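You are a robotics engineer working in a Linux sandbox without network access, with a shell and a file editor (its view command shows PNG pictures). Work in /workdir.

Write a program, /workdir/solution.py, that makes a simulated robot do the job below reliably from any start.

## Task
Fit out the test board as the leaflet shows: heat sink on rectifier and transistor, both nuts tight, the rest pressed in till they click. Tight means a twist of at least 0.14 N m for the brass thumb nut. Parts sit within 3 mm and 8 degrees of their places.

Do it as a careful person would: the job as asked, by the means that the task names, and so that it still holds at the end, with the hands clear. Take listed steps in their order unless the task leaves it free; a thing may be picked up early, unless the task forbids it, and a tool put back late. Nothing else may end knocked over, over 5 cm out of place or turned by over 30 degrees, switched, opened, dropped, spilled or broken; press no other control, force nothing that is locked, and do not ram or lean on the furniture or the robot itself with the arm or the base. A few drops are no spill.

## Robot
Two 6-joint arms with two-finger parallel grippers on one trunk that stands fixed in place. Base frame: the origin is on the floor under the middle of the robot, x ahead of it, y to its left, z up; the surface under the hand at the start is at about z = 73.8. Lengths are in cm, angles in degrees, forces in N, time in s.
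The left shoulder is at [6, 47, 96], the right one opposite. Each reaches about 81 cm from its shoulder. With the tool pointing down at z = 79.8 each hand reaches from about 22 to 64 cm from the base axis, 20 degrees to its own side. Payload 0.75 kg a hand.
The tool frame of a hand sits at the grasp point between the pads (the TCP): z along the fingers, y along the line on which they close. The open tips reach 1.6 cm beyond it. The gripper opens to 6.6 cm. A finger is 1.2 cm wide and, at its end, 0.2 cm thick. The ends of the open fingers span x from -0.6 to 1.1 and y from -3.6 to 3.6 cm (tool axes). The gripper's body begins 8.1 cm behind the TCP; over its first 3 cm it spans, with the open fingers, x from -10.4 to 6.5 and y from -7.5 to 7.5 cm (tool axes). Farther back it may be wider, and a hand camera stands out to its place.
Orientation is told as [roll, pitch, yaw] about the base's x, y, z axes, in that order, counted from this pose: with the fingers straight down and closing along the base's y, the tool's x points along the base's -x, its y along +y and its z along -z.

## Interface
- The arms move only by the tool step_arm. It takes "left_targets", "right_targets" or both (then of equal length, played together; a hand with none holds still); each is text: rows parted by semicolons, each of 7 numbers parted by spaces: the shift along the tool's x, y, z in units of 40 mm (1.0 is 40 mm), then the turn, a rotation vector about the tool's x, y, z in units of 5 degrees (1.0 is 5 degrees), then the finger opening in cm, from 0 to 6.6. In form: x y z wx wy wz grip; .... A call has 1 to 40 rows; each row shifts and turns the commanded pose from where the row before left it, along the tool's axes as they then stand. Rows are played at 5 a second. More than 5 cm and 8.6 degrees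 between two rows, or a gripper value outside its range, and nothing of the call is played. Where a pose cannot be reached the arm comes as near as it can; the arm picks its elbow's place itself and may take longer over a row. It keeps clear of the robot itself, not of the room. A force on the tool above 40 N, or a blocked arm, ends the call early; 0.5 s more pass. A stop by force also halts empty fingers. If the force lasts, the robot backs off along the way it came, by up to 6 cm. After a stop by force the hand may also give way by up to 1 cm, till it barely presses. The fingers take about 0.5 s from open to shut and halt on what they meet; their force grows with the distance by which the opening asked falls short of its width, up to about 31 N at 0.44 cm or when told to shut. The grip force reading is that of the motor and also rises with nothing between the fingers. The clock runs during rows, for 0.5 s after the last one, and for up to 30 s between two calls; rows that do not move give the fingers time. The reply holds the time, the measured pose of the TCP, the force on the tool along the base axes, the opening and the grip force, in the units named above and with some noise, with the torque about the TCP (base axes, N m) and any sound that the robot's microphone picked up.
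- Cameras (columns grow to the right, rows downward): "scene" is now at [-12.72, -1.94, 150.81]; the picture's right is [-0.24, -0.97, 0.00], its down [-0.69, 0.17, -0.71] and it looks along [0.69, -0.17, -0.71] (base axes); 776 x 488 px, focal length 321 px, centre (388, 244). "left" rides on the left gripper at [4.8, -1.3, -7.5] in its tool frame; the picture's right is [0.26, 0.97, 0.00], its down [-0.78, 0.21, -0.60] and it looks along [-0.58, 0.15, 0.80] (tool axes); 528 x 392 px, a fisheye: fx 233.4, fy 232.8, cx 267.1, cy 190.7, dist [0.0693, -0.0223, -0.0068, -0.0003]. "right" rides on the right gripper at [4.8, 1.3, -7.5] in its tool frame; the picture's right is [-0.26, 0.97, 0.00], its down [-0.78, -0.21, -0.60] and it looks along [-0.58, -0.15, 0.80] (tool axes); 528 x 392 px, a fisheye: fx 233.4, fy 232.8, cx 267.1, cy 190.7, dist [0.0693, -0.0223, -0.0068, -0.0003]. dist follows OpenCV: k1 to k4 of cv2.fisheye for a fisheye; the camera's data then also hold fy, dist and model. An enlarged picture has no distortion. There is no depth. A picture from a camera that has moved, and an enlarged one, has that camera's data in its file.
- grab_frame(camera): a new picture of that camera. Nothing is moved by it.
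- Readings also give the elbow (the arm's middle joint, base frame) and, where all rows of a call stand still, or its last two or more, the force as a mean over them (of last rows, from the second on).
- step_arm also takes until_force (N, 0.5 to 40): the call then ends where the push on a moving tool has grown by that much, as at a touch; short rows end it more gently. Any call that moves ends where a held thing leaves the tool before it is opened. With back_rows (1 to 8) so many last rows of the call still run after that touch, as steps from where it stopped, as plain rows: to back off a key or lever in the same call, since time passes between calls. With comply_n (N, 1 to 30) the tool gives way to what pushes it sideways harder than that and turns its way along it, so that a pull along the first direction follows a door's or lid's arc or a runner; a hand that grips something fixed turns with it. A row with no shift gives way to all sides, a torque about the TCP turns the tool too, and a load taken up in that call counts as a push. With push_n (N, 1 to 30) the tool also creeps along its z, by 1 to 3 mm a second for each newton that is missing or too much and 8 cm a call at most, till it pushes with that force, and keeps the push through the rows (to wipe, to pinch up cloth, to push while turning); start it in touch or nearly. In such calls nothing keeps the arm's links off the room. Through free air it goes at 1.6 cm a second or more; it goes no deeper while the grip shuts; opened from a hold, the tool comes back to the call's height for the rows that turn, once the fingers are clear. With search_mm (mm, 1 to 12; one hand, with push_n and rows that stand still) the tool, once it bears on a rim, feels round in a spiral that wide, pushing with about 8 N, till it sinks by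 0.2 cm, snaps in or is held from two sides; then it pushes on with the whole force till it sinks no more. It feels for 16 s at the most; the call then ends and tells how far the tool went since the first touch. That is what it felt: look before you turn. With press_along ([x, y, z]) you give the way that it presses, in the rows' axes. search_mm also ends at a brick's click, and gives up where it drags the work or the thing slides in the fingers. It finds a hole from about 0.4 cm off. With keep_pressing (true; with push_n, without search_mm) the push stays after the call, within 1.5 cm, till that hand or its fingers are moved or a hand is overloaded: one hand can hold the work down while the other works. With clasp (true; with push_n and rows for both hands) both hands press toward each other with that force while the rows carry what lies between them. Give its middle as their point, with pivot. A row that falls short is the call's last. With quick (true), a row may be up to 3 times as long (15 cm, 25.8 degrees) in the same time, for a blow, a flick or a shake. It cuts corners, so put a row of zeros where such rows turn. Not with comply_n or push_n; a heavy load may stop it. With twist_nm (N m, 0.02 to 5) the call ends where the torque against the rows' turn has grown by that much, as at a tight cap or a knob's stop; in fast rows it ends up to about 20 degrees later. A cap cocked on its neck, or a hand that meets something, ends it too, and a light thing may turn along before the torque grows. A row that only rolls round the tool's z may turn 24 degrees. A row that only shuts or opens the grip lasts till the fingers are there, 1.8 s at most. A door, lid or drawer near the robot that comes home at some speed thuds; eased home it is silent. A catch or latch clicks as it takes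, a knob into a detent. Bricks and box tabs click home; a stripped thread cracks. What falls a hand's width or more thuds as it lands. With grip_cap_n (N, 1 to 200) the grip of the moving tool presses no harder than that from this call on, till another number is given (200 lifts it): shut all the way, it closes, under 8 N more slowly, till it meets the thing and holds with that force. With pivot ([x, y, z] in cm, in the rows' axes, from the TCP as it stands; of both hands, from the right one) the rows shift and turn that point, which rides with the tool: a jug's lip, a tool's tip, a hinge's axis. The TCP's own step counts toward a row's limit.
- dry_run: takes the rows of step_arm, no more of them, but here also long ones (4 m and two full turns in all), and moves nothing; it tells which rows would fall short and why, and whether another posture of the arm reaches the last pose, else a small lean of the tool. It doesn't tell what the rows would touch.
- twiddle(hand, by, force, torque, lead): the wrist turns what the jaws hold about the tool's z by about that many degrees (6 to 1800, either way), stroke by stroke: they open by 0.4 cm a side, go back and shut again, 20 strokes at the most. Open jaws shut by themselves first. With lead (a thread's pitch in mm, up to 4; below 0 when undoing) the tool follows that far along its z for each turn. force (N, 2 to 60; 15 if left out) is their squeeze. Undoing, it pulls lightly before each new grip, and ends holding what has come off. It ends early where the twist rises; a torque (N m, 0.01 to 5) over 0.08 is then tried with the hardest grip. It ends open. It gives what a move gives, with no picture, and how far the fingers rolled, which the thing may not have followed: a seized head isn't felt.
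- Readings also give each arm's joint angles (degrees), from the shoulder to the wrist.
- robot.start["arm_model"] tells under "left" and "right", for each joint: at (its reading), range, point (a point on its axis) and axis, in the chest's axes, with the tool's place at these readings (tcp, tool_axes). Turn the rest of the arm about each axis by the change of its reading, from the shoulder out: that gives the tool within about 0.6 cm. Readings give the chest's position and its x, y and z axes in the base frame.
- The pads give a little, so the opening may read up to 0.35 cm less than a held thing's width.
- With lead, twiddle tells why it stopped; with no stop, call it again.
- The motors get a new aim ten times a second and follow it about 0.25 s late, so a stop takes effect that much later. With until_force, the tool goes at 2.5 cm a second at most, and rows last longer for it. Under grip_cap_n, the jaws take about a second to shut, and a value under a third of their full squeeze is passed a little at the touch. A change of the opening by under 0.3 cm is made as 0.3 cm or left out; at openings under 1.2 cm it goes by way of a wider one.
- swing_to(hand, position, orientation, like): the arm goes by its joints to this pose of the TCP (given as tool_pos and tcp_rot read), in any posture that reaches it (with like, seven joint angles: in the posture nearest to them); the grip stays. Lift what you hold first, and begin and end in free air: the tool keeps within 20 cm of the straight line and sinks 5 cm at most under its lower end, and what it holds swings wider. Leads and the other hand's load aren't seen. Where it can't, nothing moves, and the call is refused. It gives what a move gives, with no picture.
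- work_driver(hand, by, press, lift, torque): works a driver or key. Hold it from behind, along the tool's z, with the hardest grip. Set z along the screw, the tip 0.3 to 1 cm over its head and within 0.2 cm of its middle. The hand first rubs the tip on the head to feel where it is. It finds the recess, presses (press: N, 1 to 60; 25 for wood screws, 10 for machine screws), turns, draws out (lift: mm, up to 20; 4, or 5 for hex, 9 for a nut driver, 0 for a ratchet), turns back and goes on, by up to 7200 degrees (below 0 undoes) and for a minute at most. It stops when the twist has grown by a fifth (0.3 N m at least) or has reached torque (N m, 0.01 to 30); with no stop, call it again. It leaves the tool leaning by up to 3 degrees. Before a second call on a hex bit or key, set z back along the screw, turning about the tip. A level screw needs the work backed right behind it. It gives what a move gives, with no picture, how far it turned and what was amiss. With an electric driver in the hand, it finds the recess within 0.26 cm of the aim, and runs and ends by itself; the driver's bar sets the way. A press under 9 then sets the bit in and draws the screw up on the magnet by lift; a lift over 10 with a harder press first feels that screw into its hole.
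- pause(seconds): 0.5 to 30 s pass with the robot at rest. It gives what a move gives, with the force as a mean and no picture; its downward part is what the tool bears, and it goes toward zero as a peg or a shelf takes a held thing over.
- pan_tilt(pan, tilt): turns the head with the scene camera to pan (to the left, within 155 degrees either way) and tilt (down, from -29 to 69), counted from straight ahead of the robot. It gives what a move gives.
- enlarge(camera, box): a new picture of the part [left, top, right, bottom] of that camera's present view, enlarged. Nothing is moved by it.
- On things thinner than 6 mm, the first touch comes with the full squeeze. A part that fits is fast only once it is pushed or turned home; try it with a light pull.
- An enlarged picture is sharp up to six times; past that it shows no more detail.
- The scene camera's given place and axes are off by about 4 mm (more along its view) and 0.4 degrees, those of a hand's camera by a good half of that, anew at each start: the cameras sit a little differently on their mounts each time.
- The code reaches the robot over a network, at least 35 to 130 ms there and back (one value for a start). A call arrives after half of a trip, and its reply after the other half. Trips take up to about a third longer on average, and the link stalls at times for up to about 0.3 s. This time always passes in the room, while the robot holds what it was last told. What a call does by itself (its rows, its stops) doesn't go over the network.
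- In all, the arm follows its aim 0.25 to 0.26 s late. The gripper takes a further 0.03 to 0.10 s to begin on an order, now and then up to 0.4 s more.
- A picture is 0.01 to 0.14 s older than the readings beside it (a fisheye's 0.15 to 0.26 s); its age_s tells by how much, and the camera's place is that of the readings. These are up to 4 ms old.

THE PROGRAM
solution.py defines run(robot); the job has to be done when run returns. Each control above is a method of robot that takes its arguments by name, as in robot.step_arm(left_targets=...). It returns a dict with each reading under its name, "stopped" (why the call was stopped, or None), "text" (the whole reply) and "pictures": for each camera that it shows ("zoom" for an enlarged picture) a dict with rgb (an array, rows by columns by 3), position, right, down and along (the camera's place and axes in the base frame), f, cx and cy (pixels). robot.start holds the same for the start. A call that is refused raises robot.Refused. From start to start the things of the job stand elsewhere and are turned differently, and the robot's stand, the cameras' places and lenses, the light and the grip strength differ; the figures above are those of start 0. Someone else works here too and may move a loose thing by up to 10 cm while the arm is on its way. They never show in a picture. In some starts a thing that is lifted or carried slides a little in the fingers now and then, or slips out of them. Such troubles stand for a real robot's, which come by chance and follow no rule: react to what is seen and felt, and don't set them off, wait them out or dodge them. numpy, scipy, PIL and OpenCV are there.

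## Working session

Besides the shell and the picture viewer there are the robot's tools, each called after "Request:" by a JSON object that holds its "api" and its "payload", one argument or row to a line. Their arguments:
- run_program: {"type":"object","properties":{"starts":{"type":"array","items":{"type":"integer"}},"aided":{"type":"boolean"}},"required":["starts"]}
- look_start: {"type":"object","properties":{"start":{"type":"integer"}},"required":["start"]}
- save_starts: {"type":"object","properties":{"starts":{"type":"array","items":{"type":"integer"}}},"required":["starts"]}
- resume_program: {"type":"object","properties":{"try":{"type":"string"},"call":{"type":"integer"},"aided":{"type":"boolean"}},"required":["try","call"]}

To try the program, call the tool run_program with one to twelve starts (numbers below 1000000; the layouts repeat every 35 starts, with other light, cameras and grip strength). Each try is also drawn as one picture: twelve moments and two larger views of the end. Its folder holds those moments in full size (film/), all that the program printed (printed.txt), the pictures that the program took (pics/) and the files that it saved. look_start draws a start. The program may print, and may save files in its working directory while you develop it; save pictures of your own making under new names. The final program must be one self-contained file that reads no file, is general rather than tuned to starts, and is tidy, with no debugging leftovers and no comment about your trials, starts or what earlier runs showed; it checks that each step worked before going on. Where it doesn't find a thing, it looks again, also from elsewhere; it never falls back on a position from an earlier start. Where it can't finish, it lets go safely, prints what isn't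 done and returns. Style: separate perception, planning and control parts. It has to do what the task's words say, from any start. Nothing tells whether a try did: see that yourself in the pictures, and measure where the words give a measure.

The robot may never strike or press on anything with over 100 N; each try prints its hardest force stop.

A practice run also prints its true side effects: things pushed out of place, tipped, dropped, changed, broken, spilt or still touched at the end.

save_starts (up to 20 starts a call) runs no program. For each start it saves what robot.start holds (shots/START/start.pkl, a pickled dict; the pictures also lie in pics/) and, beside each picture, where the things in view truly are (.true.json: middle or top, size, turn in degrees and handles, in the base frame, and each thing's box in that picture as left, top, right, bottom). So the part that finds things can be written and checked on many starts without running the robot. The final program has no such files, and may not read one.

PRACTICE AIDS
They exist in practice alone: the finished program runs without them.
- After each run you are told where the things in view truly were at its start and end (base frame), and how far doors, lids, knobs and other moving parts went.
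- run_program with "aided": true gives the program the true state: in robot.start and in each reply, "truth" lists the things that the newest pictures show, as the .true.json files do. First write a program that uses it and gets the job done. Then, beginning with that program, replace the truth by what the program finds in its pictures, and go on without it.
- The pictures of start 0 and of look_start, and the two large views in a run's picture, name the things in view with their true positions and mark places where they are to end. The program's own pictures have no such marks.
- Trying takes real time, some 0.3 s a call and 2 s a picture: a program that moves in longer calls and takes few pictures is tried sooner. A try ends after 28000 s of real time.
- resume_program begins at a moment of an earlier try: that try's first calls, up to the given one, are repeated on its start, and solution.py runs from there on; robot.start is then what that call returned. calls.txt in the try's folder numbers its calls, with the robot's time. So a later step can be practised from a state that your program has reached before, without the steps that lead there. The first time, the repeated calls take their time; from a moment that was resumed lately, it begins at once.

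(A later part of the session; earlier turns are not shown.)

```bash
cd /workdir; cat src/j_arm.py src/m_job.py dev/harness.py dev/mk.sh dev/x1.py
```

```text
# =============================================================================================
# Control: one arm
# =============================================================================================

class Arm:
    """Moves an arm by rows, leading each joint by what friction, weight and a wanted push take away.

    What is still missed at the end of a free move goes into a bias, which holds near that place.
    """

    PLAY = np.array([0.28, 0.77, 0.40, 0.12, 0.13, 0.30])
    SAG = np.array([0.0, 0.16, 0.15, 0.8, 0.5, 0.0])
    GIVE = np.array([1.33, 0.216, 0.252, 5.5, 1.54, 5.5])

    def __init__(self, robot, rig, hand):
        self.robot, self.hand = robot, hand
        self.chain, self.nominal = rig.chains[hand], rig.nominal[hand]
        self.opening = FULL_OPENING
        self.bias, self.doubt = np.zeros(6), 3.0
        self.heard, self.lost = "", True
        self.read(robot.start)
        self.command = self.nominal.forward(self.q)

    def read(self, reply):
        self.reply = reply
        self.q = self.nominal.joints(read_tool(reply, self.hand), read_joints(reply, self.hand))
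        self.width = reply[self.hand + "_width"]
        self.heard += "".join(line for line in reply.get("text", "").splitlines() if line.startswith("heard"))

    @property
    def tool(self):
        return self.chain.forward(self.q)

    def aim(self, q, way=0.0, load=0.0):
        """The command that takes the joints to q, coming this way (per joint 1, -1, or 0 to rest there)."""
        aim = q + way * self.PLAY - self.SAG * self.chain.weight(q) + self.GIVE * load
        return nudged(self.nominal.forward(np.clip(aim, self.nominal.low, self.nominal.high)), self.bias)

    def swing(self, q):
        """A move by the joints through free air, after which the commanded pose is known exactly."""
        self.bias, self.doubt = np.zeros(6), 3.0
        T = self.aim(q)
        angles = Rotation.from_matrix(T[:3, :3] @ TOOL_DOWN).as_euler("xyz", degrees=True)
        self.read(self.robot.swing_to(hand=self.hand, position=T[:3, 3].tolist(), orientation=angles.tolist(),
                                      like=np.insert(q, 2, 0.0).tolist()))
        self.command, self.lost = T, False

    def play(self, aims, openings=None, **options):
        """Sends commanded poses as rows."""
        openings = [self.opening] * len(aims) if openings is None else openings
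        rows, last = [], self.command
        for aim, opening in zip(aims, openings):
            start, step = last, difference(aim, last)
            count = 1 + int(max(norm(step[:3]) / 4.6, norm(step[3:]) / 8.2))
            for i in range(count):
                between = nudged(start, step * (i + 1) / count)
                relative = inverse(last) @ between
                rows.append((between, np.r_[relative[:3, 3] / 4, to_rotvec(relative[:3, :3]) / 5, opening]))
                last = between
        for first in range(0, len(rows), 40):
            batch = rows[first:first + 40]
            text = ";".join(" ".join("%.5f" % value for value in row) for _, row in batch)
            self.read(self.robot.step_arm(**{self.hand + "_targets": text}, **options))
            self.command, self.opening = batch[-1][0], batch[-1][1][6]
            if self.reply["stopped"]:
                self.command, self.lost = self.nominal.forward(self.q), True
                raise Mishap(f"the {self.hand} arm stopped: {self.reply['stopped']}")

    def aims(self, path, loads=None):
        """Commands for joint postures, one a row, each with the torques that the joints are to give."""
        aims, last, way = [], self.q, np.zeros(6)
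        for i, q in enumerate(path):
            moving = np.abs(q - last) > 0.03
            way, last = np.where(moving, np.sign(q - last), way), np.where(moving, q, last)
            aims.append(self.aim(q, way, 0.0 if loads is None else loads[i]))
        return aims

    def follow(self, path, opening=None, familiar=False):
        """Goes through joint postures and comes to rest at the last, in free air; a new opening is taken halfway.

        familiar tells that the bias was learnt there.
        """
        goal = self.nominal.forward(path[-1])
        change = difference(goal, self.nominal.forward(self.q))
        distance = 0.0 if familiar else norm(change[:3]) + norm(change[3:]) / 3
        self.bias *= max(0.0, 1 - distance / 60)
        self.doubt = min(3.0, self.doubt + 0.03 + (distance / 12) ** 2)
        aims = self.aims(path)
        aims += aims[-1:] * 2 + [self.aim(path[-1])]
        self.play(aims, [self.opening if opening is None or 2 * i < len(path) else opening for i in range(len(aims))])
        gain = self.doubt / (self.doubt + 1)
        self.bias += gain * np.clip(difference(goal, self.nominal.forward(self.q)), -0.6, 0.6)
        self.doubt *= 1 - gain

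    def bear_down(self, path, force, rows=3):
        """Goes through joint postures and then, over some rows, builds up a downward push at the fingertips."""
        torques = self.chain.torques(path[-1], -UP * force, apply(self.chain.forward(path[-1]), TIP))
        shares = np.r_[np.zeros(len(path)), np.linspace(0, 1, rows + 1)[1:], 1.0]
        self.play(self.aims(np.vstack([path] + [path[-1]] * (rows + 1)), np.outer(shares, torques)))

    def line(self, *poses, step=0.5, start=None):
        """Postures along straight ways through tool poses."""
        tools, start = [], self.tool if start is None else start
        for T in poses:
            change = difference(T, start)
            count = max(1, math.ceil(max(norm(change[:3]), norm(change[3:]) / 4) / step))
            tools += [nudged(start, change * (i + 1) / count) for i in range(count)]
            start = T
        path = self.chain.posture(np.array(tools))
        if not np.isfinite(path).all():
            raise Mishap("a pose is out of reach")
        return path

    def rise(self, height):
        self.follow(self.line(shifted(self.tool, UP * height)))

    def relax(self):
        """Takes all push off the tool where it stands."""
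        self.play([self.aim(self.q)] * 2)

    def set_fingers(self, opening, **options):
        self.play([self.command] * 3, [opening] * 3, **options)


# =============================================================================================
# The job
# =============================================================================================

class Job:
    """Works through the leaflet, and gets over mishaps by looking again and trying anew."""

    TRIES = 6

    def __init__(self, robot):
        self.rig = Rig(robot.start)
        self.arms = {hand: Arm(robot, self.rig, hand) for hand in HANDS}
        self.scene = Scene(robot, self.rig, self.arms)
        self.planner = Planner(self.rig)
        self.worker = Worker(self.rig, self.arms, self.scene, self.planner)

    @property
    def open_places(self):
        return [place for place in PLACES if all(part.place is not place for part in self.scene.parts)]

    def prepare(self):
        """Clears the view, finds the board, calibrates both arms against it and finds the parts."""
        for hand, arm in self.arms.items():
            arm.swing(arm.chain.posture(Worker.PARKING[hand]))
        if not (self.scene.find_board() or self.scene.find_board()):
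            raise Mishap("the board isn't seen")
        for hand, arm in self.arms.items():
            for q in self.planner.board_views(hand):
                self.worker.travel(arm, q)
                self.scene.sight_board(hand)
        self.survey()

    def survey(self):
        for arm in self.arms.values():
            self.worker.park(arm)
        pictures = self.scene.overview()
        self.scene.survey(pictures)
        if self.scene.missing():
            self.scene.search(pictures, anyhow=True)
        note("survey: missing", [kind.name for kind in self.scene.missing()])  #DEV

    def part_for(self, place):
        """A loose part of the right kind; of two, the left one goes to the left place."""
        if not any(part.kind is place.kind and not part.place for part in self.scene.parts):
            self.survey()
        parts = sorted((part for part in self.scene.parts if part.kind is place.kind and not part.place),
                       key=lambda part: -part.centre[1])
        if not parts:
            raise Mishap(f"no {place.kind.name} is found")
        places = sorted((other for other in self.open_places if other.kind is place.kind), key=lambda other: other.at[0])
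        return parts[min(places.index(place), len(parts) - 1)]

    def bring(self, place):
        """Takes a part to a place, regrasping it on the table as needed, and fixes it there."""
        worker, part = self.worker, self.part_for(place)
        for _ in range(7):
            if not part.views or part.sureness < 0.9:
                worker.inspect(part)
            transfer = self.planner.first_transfer(part, self.rig.board @ place.pose, self.scene.others(part))
            if not worker.pick(part, transfer):
                continue
            if not transfer.final:
                worker.put_down(transfer.end)
                continue
            fix = {LAID: worker.lay, SCREWED: worker.screw, CLICKED: worker.click}[place.fixing]
            fix(place, inverse(self.rig.board) @ transfer.end)
            part.place = place
            return
        raise Mishap(f"the {place.kind.name} keeps lying wrong")

    def recover(self):
        """Frees the hands after a mishap and looks at the table anew."""
        worker, hold = self.worker, self.worker.hold
        if hold and hold.firm:
            worker.set_aside()
        elif hold:
            worker.hold = None
            self.scene.forget(hold.part)
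        self.survey()

    def fill(self, place):
        for attempt in range(self.TRIES):
            try:
                if attempt:
                    self.recover()
                return self.bring(place)
            except Mishap as mishap:
                print("Trying again:", mishap)
                on_mishap(self)  #DEV
        raise Mishap(f"gave up on the {place.kind.name}")

    def build(self):
        while self.open_places:
            step = [place for place in self.open_places if place.step == self.open_places[0].step]
            self.fill(self.planner.next_place(step, [part for part in self.scene.parts if part.place]))
            on_progress(self)  #DEV


def run(robot):
    job = Job(robot)
    try:
        job.prepare()
        job.build()
    except Mishap as mishap:
        print("Stopped:", mishap)


# ---- development harness
import pickle,os,sys,time,io
np.set_printoptions(suppress=True,linewidth=200,precision=2,floatmode='fixed')
NAMES={'bridge rectifier':'rectifier','power transistor':'transistor','long heat sink':'heat sink','choke coil':'choke','black box capacitor':'black capacitor','grey box capacitor':'grey capacitor','small transformer':'transformer','yellow box capacitor':'yellow capacitor','plug-in relay':'relay','blue can capacitor':'blue can','purple can capacitor':'purple can','fuse carrier':'fuse carrier','control card':'control card','round buzzer':'buzzer','brass thumb nut':'nut'}
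class G: tap=None; job=None; log=None; loud=False; shows=0; stop=None; cpu=time.process_time()
class Tap:
    def __init__(s,robot): s._r=robot; s.start=robot.start; s.Refused=robot.Refused; s.n=0; s.now=robot.start.get('truth') or []; s.clock=0; s.last=robot.start
    def __getattr__(s,name):
        if name.startswith('__'): raise AttributeError(name)
        def call(**kw):
            r=getattr(s._r,name)(**kw); s.n+=1; s.now=r.get('truth') or []
            if 'left_tool_pos' in r:
                s.last=r; s.clock=r['clock']
                ex=[l for l in r['text'].split('\n') if l and not l.startswith(('left_','right_','clock','chest','head','left joints','right joints'))]
                if ex or r['stopped']: note('  <%s>'%name,r['stopped'] or '',' '.join(ex)[:400])
            return r
        return call
def overlay(view,kind,T):
    im=np.clip(view.image,0,255).astype(np.uint8).copy()
    i,p,a,o=kind.shape.seen_from(apply(inverse(T),view.eye)); w=apply(T,p); w=w[view.shows(w)] if len(w) else w
    for u,v in view.project(w): cv2.circle(im,(int(u*16),int(v*16)),14,(255,0,255),-1,cv2.LINE_AA,4)
    return im
def note(*a,quiet=0,show=None):
    if G.log is None: G.log=open('log.txt','a')
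    n=G.tap.n if G.tap else 0
    line='%d '%n+' '.join(str(x) for x in a if x is not None)
    if show:
        os.makedirs('ov',exist_ok=True); G.shows+=1
        cv2.imwrite('ov/%04d_%d.jpg'%(n,G.shows),overlay(*show)[...,::-1])
    G.log.write(line+'\n'); G.log.flush()
    if G.loud and not quiet: print(line)
def truth(part,place=None):
    l=[x for x in G.tap.now if NAMES.get(x['name'])==part.kind.name]
    if not l: return None
    x=min(l,key=lambda x:norm(np.subtract(x['centre'],part.centre))); c=np.array(x['centre'])
    B=G.job.rig.board[:3,3]; B=np.array([round((B[0]-3.3)/5)*5+3.3,round((B[1]-.2)/5)*5+.2,75.56])
    p=min((p for p in PLACES if p.kind is part.kind),key=lambda p:norm(B+[p.at[1],-p.at[0],0]-c))
    return 'true %s yaw %.0f tilt %.0f'%(c-B-[p.at[1],-p.at[0],p.at[2]+part.kind.middle[2]],x['yaw'],x['tilt'])
class Pk(pickle.Pickler):
    def persistent_id(s,o):
        if isinstance(o,Kind): return ('k',o.name)
        if isinstance(o,Place): return ('p',PLACES.index(o))
        if isinstance(o,Tap): return ('r',0)
        if isinstance(o,type) and globals().get(o.__name__) is o and o.__module__==Job.__module__: return ('c',o.__name__)
    def reducer_override(s,o):
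        if type(o).__module__==Job.__module__ and not isinstance(o,type) and hasattr(o,'__dict__') and not callable(o):
            d=dict(o.__dict__)
            if isinstance(o,View): d['image']=np.clip(o.image,0,255).astype(np.float16)
            if isinstance(o,Planner): d['known_grasps']={}
            return (object.__new__,(type(o),),d)
        return NotImplemented
class Un(pickle.Unpickler):
    def persistent_load(s,i): return {'k':lambda:KINDS[i[1]],'p':lambda:PLACES[i[1]],'r':lambda:G.tap,'c':lambda:globals()[i[1]]}[i[0]]()
def checkpoint(job,extra=None):
    Pk(open('cp%d.pkl'%G.tap.n,'wb')).dump((job,G.tap.n,extra)); note('CHECKPOINT clock %.0f cpu %.0f'%(G.tap.clock,time.process_time()-G.cpu),[p.kind.name[:5] for p in job.scene.parts if p.place][-2:])
def load(f):
    job,n,extra=Un(open(f,'rb')).load()
    if G.tap: G.tap.n=n
    for v in [v for p in job.scene.parts for v in p.views]+list(job.scene.lenses.values()): v.image=v.image.astype(np.float32)
    G.job=job; G.extra=extra; return job
def begin(robot,state=None):
    G.tap=Tap(robot)
    G.job=load('/workdir/runs/'+state) if state else Job(G.tap)
    return G.job
class Enough(Exception): pass
def on_progress(job):
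    checkpoint(job)
    if G.stop and G.stop(job): raise Enough
def on_mishap(job):
    import traceback; e=sys.exc_info()[1]; note('MISHAP',e,[f.name for f in traceback.extract_tb(e.__traceback__)][1:]); checkpoint(job)
    G.mishaps=getattr(G,'mishaps',0)+1
    if G.mishaps>getattr(G,'max_mishaps',99): raise Enough
#!/bin/bash
cd /workdir; cat src/*.py dev/harness.py $1 > solution.py; python3 -m py_compile solution.py
def run(robot):
    job=begin(robot); G.stop=lambda job: len(job.open_places)<=15; G.max_mishaps=1
    try:
        job.prepare(); checkpoint(job); job.build()
    except (Enough,Mishap) as e: print('end',e)
```

```bash
cd /workdir; cat src/k_skills.py
```

```text
# =============================================================================================
# Control: handling parts
# =============================================================================================

class Hold:
    """A part between an arm's fingers; grip is its pose in the tool's frame."""

    def __init__(self, arm, part, grip, width):
        self.arm, self.part, self.grip, self.width = arm, part, grip, width

    def follow(self):
        self.part.pose = self.arm.tool @ self.grip

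    def tool_for(self, T, height=0.0):
        """The tool's pose with which the part is at a pose, or so far over it."""
        return shifted(T, UP * height) @ inverse(self.grip)

    @property
    def firm(self):
        return abs(self.arm.width - self.width + 0.1) < 0.45 * min(1.0, self.width)


class Worker:
    """The skills: moving about, picking parts up, setting them down and fixing them in their places."""

    PARKING = {"left": pose(TOOL_DOWN, (30.0, 44.0, 105.0)), "right": pose(TOOL_DOWN, (30.0, -44.0, 105.0))}
    TOUCH, PRESS, HARD_PRESS = 2.5, 22.0, 32.0

    def __init__(self, rig, arms, scene, planner):
        self.rig, self.arms, self.scene, self.planner = rig, arms, scene, planner
        self.hold = None

    def terrain(self):
        """Everything but a held part; a blanket lies over the table while no part is known."""
        parts = self.scene.others(self.hold and self.hold.part)
        return Terrain(self.rig.board, parts, TABLE_HEIGHT + 5.0 * (not self.scene.parts))

    def parked(self, arm):
        return norm(arm.tool[:3, 3] - self.PARKING[arm.hand][:3, 3]) < 6

    def park(self, arm):
        if not self.parked(arm):
            self.go(arm, arm.chain.posture(self.PARKING[arm.hand]), FULL_OPENING)

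    def go(self, arm, q, opening=None):
        points = [finger_points(arm.width), finger_points(opening or arm.width), PALM_POINTS]
        if self.hold and self.hold.arm is arm:
            points.append(apply(self.hold.grip, skin(self.hold.part.kind.solids, 0.5)))
        if arm.chain.room(q) < -4:
            raise Mishap("a pose is out of reach")
        arm.follow(route(arm.chain, arm.q, q, self.terrain(), np.vstack(points)), opening=opening)

    def travel(self, arm, q, opening=None):
        """Takes an arm to a posture over all things, with the other arm out of the way."""
        for other in self.arms.values():
            if other is not arm:
                self.park(other)
        self.go(arm, q, opening)

    def inspect(self, part):
        """Looks at a part closely, from more sides if need be, till it is clear how it lies."""
        eyes = []
        for _ in range(3):
            hand, q = self.planner.viewpoint(part, self.terrain(), self.arms, eyes)
            self.travel(self.arms[hand], q, FULL_OPENING)
            view = self.scene.look_at(hand, part)
            self.scene.examine(part, view)
            eyes.append(view.eye)
            if part.sureness >= 0.9:
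                return
        part.sureness = 0.9

    def pick(self, part, transfer):
        """Takes hold of a part. False if it turns out to lie otherwise than was planned for."""
        arm, kind = self.arms[transfer.hand], part.kind
        tool = transfer.start @ transfer.grasp
        height = part.corners[:, 2].max() + 1.3 - apply(tool, TIP)[2]
        opening = min(FULL_OPENING, transfer.width + self.planner.ROOM_TO_PICK)
        self.travel(arm, arm.chain.posture(shifted(tool, UP * height)), opening)
        self.scene.examine(part, self.scene.look_at(arm.hand, part, 3.0))
        start = kind.nearest_like(part.pose, transfer.start)
        change = difference(start, transfer.start)
        if norm(change[:3]) > 0.5 or norm(change[3:]) > 8:
            return False
        tool = start @ transfer.grasp
        arm.follow(arm.line(shifted(tool, UP * height), tool))
        for _ in range(2):
            miss = apply(arm.tool, TIP) - apply(tool, TIP)
            if 0.15 < norm(miss) < 0.45:
                arm.follow(arm.line(tool))
        note("arrive", miss, difference(arm.tool, tool)[3:])  #DEV
        part.views = []
        if norm(miss) > 0.45:
            raise Mishap(f"the fingers didn't get down around the {kind.name}")
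        arm.set_fingers(0.0)
        grip = inverse(arm.tool) @ start
        grip[1, 3] -= apply(grip @ transfer.grasp, TIP)[1]
        hold = Hold(arm, part, grip, transfer.width)
        note("width", arm.width, round(transfer.width, 2))  #DEV
        if not hold.firm:
            width = arm.width
            arm.set_fingers(opening)
            raise Mishap(f"the fingers closed to {width:.1f} cm on the {kind.name}")
        self.hold = hold
        return True

    def carry(self, T, height):
        """Takes the held part to a height over a pose and looks how it now sits in the fingers."""
        hold = self.hold
        self.travel(hold.arm, hold.arm.chain.posture(hold.tool_for(T, height)))
        hold.follow()
        if not hold.firm:
            raise Mishap(f"the {hold.part.kind.name} has slipped")
        self.scene.see_held(hold)
        if not np.isfinite(self.planner.cost_to_leave(hold, T[None], self.terrain())[0]):
            note("would collide or not reach")  #DEV
            if self.planner.strain(hold.arm.hand, hold.tool_for(T, 0.6)) == np.inf:
                raise Mishap(f"the {hold.part.kind.name} has turned in the fingers")

    def lower(self, T, top, bottom, force):
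        """Lowers the held part gently between two heights over a pose, and tells how far from that pose it stops."""
        hold, arm = self.hold, self.hold.arm
        above = hold.tool_for(T, top)
        clear = shifted(arm.tool, UP * max(0.0, top - difference(arm.tool @ hold.grip, T)[2]))
        path = [arm.line(clear, above, above, step=0.3), arm.line(hold.tool_for(T, bottom), step=0.15, start=above)]
        arm.bear_down(np.vstack(path), force)
        hold.follow()
        if not hold.firm:
            raise Mishap(f"the {hold.part.kind.name} has slipped")
        return difference(hold.part.pose, T)[:3]

    def release(self, room):
        """Opens the fingers and lifts them off the part."""
        hold, arm = self.hold, self.hold.arm
        arm.relax()
        hold.follow()
        arm.set_fingers(min(FULL_OPENING, hold.width + room))
        self.hold = None
        arm.rise(hold.part.corners[:, 2].max() + 1.5 - apply(arm.tool, TIP)[2])

    def put_down(self, T):
        """Sets the held part on the table and sees how it stands."""
        hold = self.hold
        self.carry(T, 1.6)
        off = self.lower(T, 0.6, -0.15, 1.5)
        note("put down", off)  #DEV
        if off[2] > 0.6:
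            raise Mishap(f"the {hold.part.kind.name} met something over the table")
        self.release(self.planner.ROOM_TO_PICK)
        self.scene.examine(hold.part, self.scene.look_at(hold.arm.hand, hold.part, 3.0))

    def set_aside(self):
        """Sets the held part down at any free spot, in any way that it can rest."""
        hold = self.hold
        hold.arm.rise(2.5)
        hold.follow()
        self.scene.see_held(hold)
        terrain = self.terrain()
        poses = np.array(self.planner.staging_poses(hold.part.kind, terrain))
        poses = (poses[:, None] @ hold.part.kind.alike).reshape(-1, 4, 4)
        costs = self.planner.cost_to_leave(hold, poses, terrain)
        if not np.isfinite(costs.min()):
            raise Mishap(f"there is no way to set the {hold.part.kind.name} down")
        self.put_down(poses[costs.argmin()])

    def feel_way_in(self, place, goal):
        """Brings the held part into the mouth of its socket or onto its studs, and returns its seat's pose."""
        hold, arm = self.hold, self.hold.arm
        seat = self.rig.board @ goal
        self.carry(seat, place.entry + 1.6)
        for _ in range(4):
            arm.follow(arm.line(shifted(arm.tool, UP * 0.3), hold.tool_for(seat, place.entry + 0.6)))
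            hold.follow()
            fit = self.scene.see_over_board(hold)
            frame = hold.part.pose @ inverse(fit.pose)
            seat = frame @ goal
            hunch = Hunch(frame[:3, :3] @ fit.covariance[:3, :3] @ frame[:3, :3].T, 0.13)
            aim, drift = 0.45 * unit(arm.tool[:3, 1] * (1, 1, 0)), np.zeros(3)
            for count in range(6):
                entry = place.entry - hunch.height
                off = self.lower(shifted(seat, aim - drift), entry + 0.4, entry - 0.35, self.TOUCH) + aim - drift
                note(" peck", aim[:2], "->", off[:2], "z %.2f" % (off[2] - place.entry), difference(hold.part.pose, seat)[3:], truth(hold.part, place))  #DEV
                if count and off[2] < entry - 0.2:
                    return shifted(seat, off * (1, 1, 0) - UP * hunch.height)
                hunch.add_miss(off - UP * place.entry)
                drift += (off - aim) * (1, 1, 0) / (count + 2.5)
                aim = hunch.best_aim()
        raise Mishap(f"the {hold.part.kind.name} didn't go into its place")

    def sink(self, seat, force):
        """Pushes the held part on down to its seat, and tells how high over that it stays."""
        hold, arm = self.hold, self.hold.arm
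        arm.bear_down(arm.line(hold.tool_for(seat, -0.1), step=0.15), force, 3 + round(force / 5))
        hold.follow()
        note(" sink", force, difference(hold.part.pose, seat), arm.heard, truth(hold.part))  #DEV
        return difference(hold.part.pose, seat)[2]

    def lay(self, place, goal):
        part, hand = self.hold.part, self.hold.arm.hand
        for _ in range(3):
            if self.sink(self.feel_way_in(place, goal), self.TOUCH) < 0.22:
                break
            self.hold.arm.rise(place.entry + 0.5)
        else:
            raise Mishap(f"the {part.kind.name} doesn't lie flat")
        self.release(self.planner.ROOM_TO_FREE)
        if not self.scene.see_in_place(part, place, hand):
            raise Mishap(f"the {part.kind.name} isn't seen in its place")

    def click(self, place, goal):
        part, arm = self.hold.part, self.hold.arm
        seat = self.feel_way_in(place, goal)
        arm.heard = ""
        self.sink(seat, self.PRESS)
        self.release(self.planner.ROOM_TO_FREE)
        in_place = self.scene.see_in_place(part, place, arm.hand)
        if "snap" not in arm.heard and not (in_place and self.press_top(part)):
            raise Mishap(f"the {part.kind.name} didn't click")

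    def press_top(self, part):
        """Pushes on a part's top with shut fingers; True if it clicks."""
        for shift in (0.0, 0.25):
            hand, tool = self.planner.pusher(part, self.terrain(), shift)
            arm = self.arms[hand]
            self.travel(arm, arm.chain.posture(shifted(tool, UP * 1.5)), 0.0)
            arm.follow(arm.line(shifted(tool, UP * 0.4)))
            arm.heard = ""
            arm.bear_down(arm.line(shifted(tool, -UP * 0.15), step=0.15), self.HARD_PRESS, 8)
            note(" top", difference(arm.tool, tool), arm.heard, truth(part))  #DEV
            arm.relax()
            arm.rise(2.0)
            if "snap" in arm.heard:
                return True
        return False

    def start_nut(self, place, goal):
        """Puts the held nut on its stud and lets go of it."""
        self.feel_way_in(place, goal)
        self.hold.arm.bear_down(self.hold.arm.line(shifted(self.hold.arm.tool, -UP * 0.15)), self.TOUCH)
        self.release(self.planner.ROOM_TO_PICK)


class Wrench:
    """A hand at work on a nut that sits on its stud."""

    def __init__(self, worker, nut, place):
        self.scene, self.nut, self.place = worker.scene, nut, place
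        terrain = Terrain(worker.rig.board, worker.scene.others(nut))
        foot = apply(worker.rig.board, place.at)
        self.ratchet = worker.planner.ratchet(foot, terrain)
        self.arm = worker.arms[self.ratchet.hand]
        self.height = nut.pose[2, 3] - foot[2]
        middle = self.ratchet.poses(8.0, self.height)[1]
        worker.travel(self.arm, self.arm.chain.posture(shifted(middle, UP * 1.8)), Ratchet.OPENING)
        view = self.scene.look(self.arm.hand, nut.centre, 12.0)
        self.shift = apply(self.scene.board_seen(view), place.at) - foot
        self.arm.follow(self.arm.line(shifted(middle, self.shift)))
        self.at = len(self.ratchet.tools) // 2

    def look(self):
        self.height, tipped = self.scene.see_nut(self.nut, self.place, self.arm.hand)
        return tipped

    def stroke(self, angle, push=0.0, **grip):
        """Takes the nut, turns it by up to an angle and lets go; returns the angle and how far the tool fell short."""
        arm, ratchet = self.arm, self.ratchet
        tools = pose(None, self.shift) @ ratchet.poses(angle, self.height)
        all_tools = pose(None, self.shift + UP * self.height) @ ratchet.tools
        now, first = (np.abs(all_tools[:, :3, :3] - T[:3, :3]).sum((1, 2)).argmin() for T in (arm.tool, tools[0]))
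        way = np.linspace(now, first, 1 + math.ceil(abs(first - now) / 2)).round().astype(int)[1:]
        arm.follow(arm.chain.posture(np.array([shifted(all_tools[i], UP * 0.3) for i in way] + [tools[0]])), familiar=True)
        for _ in range(2):
            miss = apply(arm.tool, TIP) - apply(tools[0], TIP)
            if norm(miss) > 0.25:
                arm.follow(arm.line(shifted(tools[0], UP * 0.4), tools[0]))
        path = arm.chain.posture(tools[::-2][::-1])
        load = arm.chain.torques(path[-1], -UP * push, apply(tools[-1], TIP))
        aims = arm.aims(np.vstack([path, path[-1]]), [load] * (len(path) + 1))
        arm.set_fingers(0.0)
        try: arm.play(aims, **grip)
        except Mishap: G.stopped=True; note('STOP', arm.reply['text'][:0], 'cmd-meas', difference(arm.aim(arm.q), arm.command))
        lag = difference(arm.tool, tools[-1])
        note("stroke", "miss", miss, "end", lag, "w", arm.width, "Mz", arm.reply[arm.hand + "_moment"][2], "g", arm.reply[arm.hand + "_grasp_force"], "h %.3f" % self.height, (truth(self.nut) or "")[15:], quiet=0)  #DEV
        arm.set_fingers(Ratchet.OPENING)
        turned_by = np.sign(angle) * ratchet.step * (len(tools) - 1)
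        self.height = max(0.0, self.height - Ratchet.PITCH * turned_by / 360)
        return turned_by, lag[5]

    def turn(self, angle, push=0.0):
        while abs(angle) > self.ratchet.step:
            angle -= self.stroke(angle, push)[0]

    def leave(self):
        self.arm.rise(2.2)
```

```bash
cd /workdir; cat src/g_scene.py src/e_kin.py
```

```text
# =============================================================================================
# Perception: what is known of the scene
# =============================================================================================

class Mishap(Exception):
    """A step didn't work out; the text tells what was seen or felt."""


def arm_bodies(arm):
    """An arm's fingers, hand and forearm as bodies that hide things."""
    tool, points, _ = arm.chain.frames(arm.q)
    forearm = Solid(np.vstack([end + block((5.0, 5.0, 5.0)).corners for end in points[2:4]]))
    return ([(tool @ pose(None, (0, side * arm.width / 2, 0)), FINGERS[side], 0.12) for side in (-1, 1)],
            [(tool, PALM + [LENS], 0.3), (np.eye(4), [forearm], 0.0)])


class Scene:
    """Takes the pictures, and keeps the list of parts and their poses up to date from them."""

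    AREA = np.array([[-22.0, -52.0], [7.0, 31.0]])
    WIDE_AREA = np.array([[-23.0, -60.0], [13.0, 33.0]])

    def __init__(self, robot, rig, arms):
        self.robot, self.rig, self.arms = robot, rig, arms
        self.lenses = {name: View(picture) for name, picture in robot.start["pictures"].items()}
        self.parts, self.refuted = [], []

    def look(self, camera, point, size):
        """An enlarged view of so many cm around a point."""
        lens = self.lenses[camera]
        joints = None if camera == "scene" else self.arms[camera].q
        lens.pose = self.rig.camera(camera, lens.reading if joints is None else joints)
        half = size / 2 / norm(point - lens.eye) * lens.focal[0] * (lens.size / lens.size[1] if joints is None else 1)
        half = np.clip(half, lens.size / 13 if joints is None else 30, lens.size / 2 - 1 if joints is None else 130)
        middle = np.clip(lens.project(point), half, lens.size - half)
        reply = self.robot.enlarge(camera=camera, box=np.r_[middle - half, middle + half].astype(int).tolist())
        bodies = []
        for hand, arm in self.arms.items():
            fingers, rest = arm_bodies(arm)
            bodies += fingers + ([] if hand == camera else rest)
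        return self.rig.view(reply["pictures"]["zoom"], camera, joints).behind(bodies, point, size)

    def look_at(self, camera, part, spare=4.0):
        return self.look(camera, part.centre, part.kind.span + spare)

    def others(self, part):
        return [other for other in self.parts if other is not part]

    def screened(self, view, part, centre=None):
        """A view with the things in its way that may hide a part."""
        bodies = [(other.pose, other.kind.solids, 0.06) for other in self.others(part)]
        bodies += [(self.rig.board, BOARD_BODIES, -0.03)]
        return view.behind(bodies, part.centre if centre is None else centre, part.kind.span / 2 + 1.0)

    def find_board(self):
        """A first guess of the board's pose from the head's camera, which is then turned to the work."""
        view = self.rig.view(self.robot.grab_frame(camera="scene")["pictures"]["scene"], "scene")
        board = search_board(view, pose(turn("z", -90), (52.0, 5.0, BOARD_HEIGHT)), (24, 18), range(-12, 13, 3))
        self.rig.first_guess = board
        self.robot.pan_tilt(pan=math.degrees(math.atan2(board[1, 3] - 9, board[0, 3])), tilt=53)
        self.lenses["scene"] = View(self.robot.grab_frame(camera="scene")["pictures"]["scene"])
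        return self.sight_board("scene")

    def sight_board(self, camera):
        """Calibrates a camera, and its arm, by one more view of the board. False if that isn't seen well."""
        T = self.rig.board
        view = self.look(camera, T[:3, 3], 23.0)
        T = search_board(view, T, (4, 4), range(-9, 10))
        T = fit_shape([view], BOARD_SHAPE, T, (1, 1, 0.05, 0.5, 0.5, 5), (0.5, 0.4, 0.3, 0.3)).pose
        fit = fit_shape([view], BOARD_SHAPE, T, (1, 1, 1, 5, 5, 5), (0.4, 0.3, 0.3, 0.2, 0.2, 0.12, 0.08, 0.05, 0.05))
        if fit.support > 0.45:
            self.rig.add(view, fit)
            self.rig.solve()
        return fit.support > 0.45

    def on_board(self, spots):
        local = apply(inverse(self.rig.board), np.c_[spots, np.zeros(len(spots))])
        return (np.abs(local[:, :2]) < np.array(BOARD_FRAME) / 2).all(1)

    def missing(self):
        """The kinds of those parts that the leaflet asks for and that aren't known to be anywhere."""
        kinds = [place.kind for place in PLACES]
        for part in self.parts:
            kinds.remove(part.kind)
        return kinds

    def overview(self):
        """Features of enlarged pictures that cover the table."""
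        points = [self.rig.board[:3, 3] + (x, y, -1.0) for x in (-14.0, 0.0) for y in (-40.0, -12.0, 16.0)]
        return [Features(self.look("scene", point, 24.0), point) for point in points]

    def survey(self, pictures):
        """Finds all loose parts anew. Those that lie as before keep what is known of them."""
        known = [part for part in self.parts if not part.place]
        self.parts = [part for part in self.parts if part.place]
        self.search(pictures, known=known)

    def search(self, pictures, anyhow=False, known=()):
        """Looks for the missing parts on the table; anyhow also looks farther, on the board and for odd poses."""
        low, high = self.rig.board[:2, 3] + (self.WIDE_AREA if anyhow else self.AREA)
        sightings = []
        for kind in dict.fromkeys(self.missing()):
            sightings += search_area(pictures, kind, low, high, lambda spots: ~self.on_board(spots), FLOOR_GUESS, anyhow)
            for height in (0.0, 0.6, 1.6) if anyhow else ():
                corners = self.rig.board[:2, 3] + np.array([[-0.5], [0.5]]) * BOARD_FRAME[::-1]
                sightings += search_area(pictures, kind, *corners, self.on_board, BOARD_HEIGHT + height, True, 3)

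        def as_before(sighting):
            return next((part for part in known if part.views and part.kind is sighting.kind
                         and norm(part.centre - sighting.centre) < 0.7), None)

        for sighting in sorted(sightings, key=lambda sighting: -sighting.merit - 0.3 * bool(as_before(sighting))):
            part = as_before(sighting) or Part(sighting.kind, sighting.pose, 0.5 * sighting.sureness)
            refuted = sum(kind is part.kind and norm(at - part.centre) < 1.0 for kind, at in self.refuted)
            if (part.kind in self.missing() and sighting.merit > (0.2 if anyhow or part.views else 0.3) + 0.25 * refuted
                    and not any(overlap(part, other) for other in self.parts)):
                self.parts.append(part)
                note("seen", part.kind.name, part.centre, round(sighting.merit, 2), round(part.sureness, 1), quiet=1)  #DEV

    def forget(self, part):
        self.parts = self.others(part)

    def examine(self, part, view):
        """Corrects the pose of a loose part, and which end is its top, from a close view."""
        view, kind = self.screened(view, part), part.kind
        features = Features(view, part.centre, 0.5)
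        height = part.corners[:, 2].min()
        height = height if height > TABLE_HEIGHT + 0.8 else FLOOR_GUESS
        seen = examined(features, kind, part.pose, height, not part.views)
        if part.views and (seen.support < 0.6 or norm(seen.centre - part.centre) > 0.6):
            part.views = []
            seen = examined(features, kind, part.pose, height, True)
        rivals = [examined(features, other, shifted(part.pose, part.centre - apply(part.pose, other.middle)), height, True)
                  for other in KINDS.values() if other.colour == kind.colour and other is not kind
                  and not part.views and not part.sureness > 2 and abs(other.span - kind.span) < 1.0]
        note("examine", kind.name, "merit %.2f sup %.2f sure %.1f" % (seen.merit, seen.support, seen.sureness), seen.centre - part.centre, [round(r.merit, 2) for r in rivals] or "", show=(view, kind, seen.pose))  #DEV
        if seen.merit < 0.18 or seen.support < 0.5 or any(rival.merit > 1.2 * seen.merit for rival in rivals):
            self.refuted.append((kind, part.centre))
            self.forget(part)
            raise Mishap(f"the {kind.name} isn't where it was seen")
        agreement = seen.pose[:3, 2] @ part.pose[:3, 2]
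        sureness = seen.sureness + part.sureness * round(agreement) * (norm(seen.centre - part.centre) < 1.5)
        T = seen.pose @ kind.upended if sureness < 0 and kind.marked else seen.pose
        part.views = part.views[-1:] + [view]
        if len(part.views) > 1:
            T = fit_shape(part.views, kind.shape, T, (1, 1, 0.25, 3, 3, 8), (0.3, 0.2, 0.12, 0.08),
                          pivot=seen.centre).pose
            T = fit_shape([view], kind.shape, T, (0.08, 0.08, 0.08, 0.7, 0.7, 0.7), (0.12, 0.08, 0.05),
                          pivot=seen.centre).pose
        part.pose, part.sureness = kind.levelled(T), abs(sureness)

    def board_seen(self, view):
        """The board's pose as a view shows it."""
        board = self.rig.board
        screened = view.behind([(part.pose, part.kind.solids, 0.1) for part in self.parts], board[:3, 3], 16.0)
        spread = (0.1, 0.1, 0.1, 0.1, 0.1, 0.2) if view.camera == "scene" else (0.25, 0.25, 0.15, 0.3, 0.3, 0.6)
        fit = fit_shape([screened], BOARD_SHAPE, board, spread, (0.4, 0.3, 0.2, 0.12, 0.08, 0.05, 0.05))
        note("  board", view.camera, difference(fit.pose, board), "sup %.2f len %.0f" % (fit.support, fit.length), quiet=1)  #DEV
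        return fit.pose if fit.support > 0.4 and fit.length > 5 else board

    def board_views(self, hand, point, size):
        """Views of a spot on the board from a hand and from the head, each with the board's pose as it shows it."""
        return [(view, self.board_seen(view)) for view in (self.look(hand, point, size), self.look("scene", point, 18.0))]

    def fit_on_board(self, views, part, expected, spread, pivot=None):
        """The fit of a part, in the board's frame, to such views."""
        views = [self.screened(view, part).within(board) for view, board in views]
        fit = fit_shape(views, part.kind.shape, expected, spread, (0.3, 0.2, 0.12, 0.08, 0.05, 0.05), pivot=pivot)
        note("on board", part.kind.name, difference(fit.pose, expected), "sd", np.sqrt(np.diag(fit.covariance))[:3], "sup %.2f len %.1f" % (fit.support, fit.length), truth(part), show=(views[-1], part.kind, fit.pose))  #DEV
        return fit

    def see_held(self, hold):
        """Corrects how a part sits in a hand from that hand's camera, and returns the view."""
        arm, part = hold.arm, hold.part
        view = self.look(arm.hand, part.centre - UP, max(part.kind.span + 3.0, 9.0))
        fit = found_in_hand(view.within(arm.tool), part.kind, hold.grip)
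        note("in hand", difference(fit.pose, hold.grip), "sup %.2f len %.1f" % (fit.support, fit.length), show=(view, part.kind, arm.tool @ fit.pose))  #DEV
        hold.grip = fit.pose if fit.support > 0.35 else hold.grip
        hold.follow()
        return view

    def see_over_board(self, hold):
        """The fit of a held part in the board's frame, from pictures that show both."""
        views = [self.see_held(hold), self.look("scene", hold.part.centre, 18.0)]
        views = [(view, self.board_seen(view)) for view in views]
        into_board = inverse(views[0][1])
        return self.fit_on_board(views, hold.part, into_board @ hold.part.pose, (0.15, 0.15, 0.15, 1, 1, 1),
                                 apply(into_board @ hold.arm.tool, TIP))

    def see_in_place(self, part, place, hand):
        """Corrects the pose of a part that should sit in a place; True if it does."""
        expected = part.kind.nearest_like(place.pose, inverse(self.rig.board) @ part.pose)
        fit = self.fit_on_board(self.board_views(hand, part.centre, part.kind.span + 7.0), part, expected,
                                (0.15, 0.15, 0.15, 3, 3, 3))
        part.pose = self.rig.board @ fit.pose
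        miss = norm(apply(fit.pose, part.kind.middle) - apply(expected, part.kind.middle))
        return fit.support > 0.45 and miss < 0.28 and angle_between(fit.pose[:3, 2], UP) < 4.5

    def see_nut(self, nut, place, hand):
        """How high a nut stands over the heat sink's place, and how far that is tipped up at its other end."""
        sink = next(part for part in self.parts if part.kind.name == "heat sink")
        views = self.board_views(hand, (nut.centre + sink.centre) / 2, 16.0)
        height = (inverse(self.rig.board) @ nut.pose)[2, 3] - place.at[2]
        seen = self.fit_on_board(views, nut, shifted(place.pose, UP * height), (0.02, 0.02, 0.2, 0.2, 0.2, 0.2))
        level = sink.kind.nearest_like(sink.place.pose, inverse(self.rig.board) @ sink.pose)
        plate = self.fit_on_board(views, sink, level, (0.1, 0.1, 0.05, 0.3, 2.0, 0.7), place.at).pose
        if seen.support < 0.4:
            raise Mishap("the nut isn't seen on its stud")
        nut.pose = self.rig.board @ seen.pose
        ends = apply(plate @ inverse(level), [place.at, 2 * sink.place.at - place.at])
        return seen.pose[2, 3] - place.at[2], np.diff(ends[:, 2])[0] + 2 * (place.at[2] - sink.place.at[2])


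def overlap(one, other):
    """Whether the middle of either part lies in or close by the other."""
    return any(solid.depth(apply(inverse(a.pose), b.centre)) < 0.4 * b.kind.size.min()
               for a, b in ((one, other), (other, one)) for solid in a.kind.solids)

# =============================================================================================
# Models: arm kinematics
# =============================================================================================

HANDS = ("left", "right")
TOOL_DOWN = np.diag([-1.0, 1.0, -1.0])


def tool_pose(position, roll_pitch_yaw):
    return pose(Rotation.from_euler("xyz", roll_pitch_yaw, degrees=True).as_matrix() @ TOOL_DOWN, position)


class Chain:
    """One arm: waist, shoulder, elbow, forearm roll, wrist pitch and wrist roll.

    Joint angles are counted as they are read; zeros holds what the true angles have more.
    """

    def __init__(self, model, chest):
        self.zeros = np.zeros(6)
        points = np.array(model["point"])
        self.shoulder = points[1] + chest
        self.sense = model["axis"][0][2]
        self.upper = norm(points[3] - points[1])
        self.fore = norm(points[5] - points[3])
        self.hand = norm(np.array(model["tcp"]) - points[5])
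        elbow = points[3] - points[1]
        azimuth = math.radians(self.sense * model["at"][0])
        outward = elbow[0] * math.cos(azimuth) + elbow[1] * math.sin(azimuth)
        self.crank = math.degrees(math.atan2(outward, elbow[2])) - model["at"][1]
        self.low, self.high = np.delete(np.array(model["range"], float), 2, axis=0).T
        self.low[2:5], self.high[3] = (self.crank + 4.0, -150.0, 8.0), 150.0

    def frames(self, q):
        """Tool pose, and a point and the axis of each joint."""
        s, q = self.sense, q + self.zeros
        waist = turn("z", s * q[0])
        elbow = self.shoulder + self.upper * (waist @ turn("y", q[1] + self.crank))[:, 2]
        fore = waist @ turn("y", q[1] + q[2])
        wrist = elbow + self.fore * fore[:, 2]
        rolled = fore @ turn("z", s * q[3])
        rot = rolled @ turn("y", q[4]) @ turn("z", s * q[5])
        points = np.array([self.shoulder, self.shoulder, elbow, wrist, wrist, wrist])
        axes = np.array([s * UP, waist[:, 1], waist[:, 1], s * fore[:, 2], rolled[:, 1], s * rot[:, 2]])
        return pose(rot, wrist + self.hand * rot[:, 2]), points, axes

    def forward(self, q):
        return self.frames(q)[0]

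    def jacobian(self, q, point=None):
        """Shift (cm) of a point on the tool and turn (degrees) per degree of each joint."""
        T, points, axes = self.frames(q)
        point = T[:3, 3] if point is None else point
        return np.vstack([np.radians(np.cross(axes, point - points)).T, axes.T])

    def posture(self, T):
        """Joint angles for tool poses, with the wrist bent down and whatever the limits; nan if too far."""
        x, y, z = np.moveaxis(T[..., :3, 3] - self.hand * T[..., :3, 2] - self.shoulder, -1, 0)
        bend = (x * x + y * y + z * z - self.upper ** 2 - self.fore ** 2) / (2 * self.upper * self.fore)
        bend = np.arccos(np.where(np.abs(bend) < 1, bend, np.nan))
        upper = np.arctan2(np.hypot(x, y), z) - np.arctan2(self.fore * np.sin(bend),
                                                           self.upper + self.fore * np.cos(bend))
        azimuth = np.arctan2(y, x)
        ca, sa, cf, sf = (f(angle)[..., None] for angle in (azimuth, upper + bend) for f in (np.cos, np.sin))
        outward = ca * T[..., 0, :3] + sa * T[..., 1, :3]
        sideways = ca * T[..., 1, :3] - sa * T[..., 0, :3]
        under, ahead = cf * outward - sf * T[..., 2, :3], sf * outward + cf * T[..., 2, :3]
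        s, crank = self.sense, math.radians(self.crank)
        q = np.stack([s * azimuth, upper - crank, bend + crank, s * np.arctan2(sideways[..., 2], under[..., 2]),
                      np.arccos(np.clip(ahead[..., 2], -1, 1)), s * np.arctan2(ahead[..., 1], -ahead[..., 0])], -1)
        return wrapped(np.degrees(q) - self.zeros)

    def room(self, q):
        """Degrees from the nearest joint limit; far below zero where there is no posture."""
        return np.nan_to_num(np.minimum(q - self.low, self.high - q).min(-1), nan=-99.0)

    def solve(self, T, room=0.0):
        """Joint angles at least so far within the limits; None if there are none."""
        q = self.posture(T)
        return q if self.room(q) >= room else None

    def joints(self, T, rounded):
        """Joint angles from a reading of the tool's pose and the coarser readings of the joints."""
        weights = 1 / np.array([0.01, 0.01, 0.01, 0.04, 0.04, 0.04])
        rows = np.vstack([self.jacobian(rounded) * weights[:, None], np.eye(6) / 0.05])
        miss = np.r_[difference(T, self.forward(rounded)) * weights, np.zeros(6)]
        return rounded + np.linalg.lstsq(rows, miss, rcond=None)[0]

    def torques(self, q, force, point):
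        """What the joints must give (N m) for a point of the tool to push with a force."""
        return np.degrees(self.jacobian(q, point)[:3]).T @ force / 100

    def weight(self, q):
        """Torque (N m) of the arm's own weight about each joint."""
        T, points, axes = self.frames(q)
        elbow, wrist = points[2], points[3]
        masses = ((0.79, 2, 0.3 * self.shoulder + 0.7 * elbow), (0.73, 3, 0.38 * elbow + 0.62 * wrist),
                  (0.12, 5, wrist + 4.7 * T[:3, 2]), (0.6, 6, wrist + 10.5 * T[:3, 2] - 2.4 * T[:3, 0]))
        torque = np.zeros(6)
        for mass, joints, centre in masses:
            lever = centre - points[:joints]
            torque[:joints] += 0.0981 * mass * (axes[:joints, 1] * lever[:, 0] - axes[:joints, 0] * lever[:, 1])
        return torque
```

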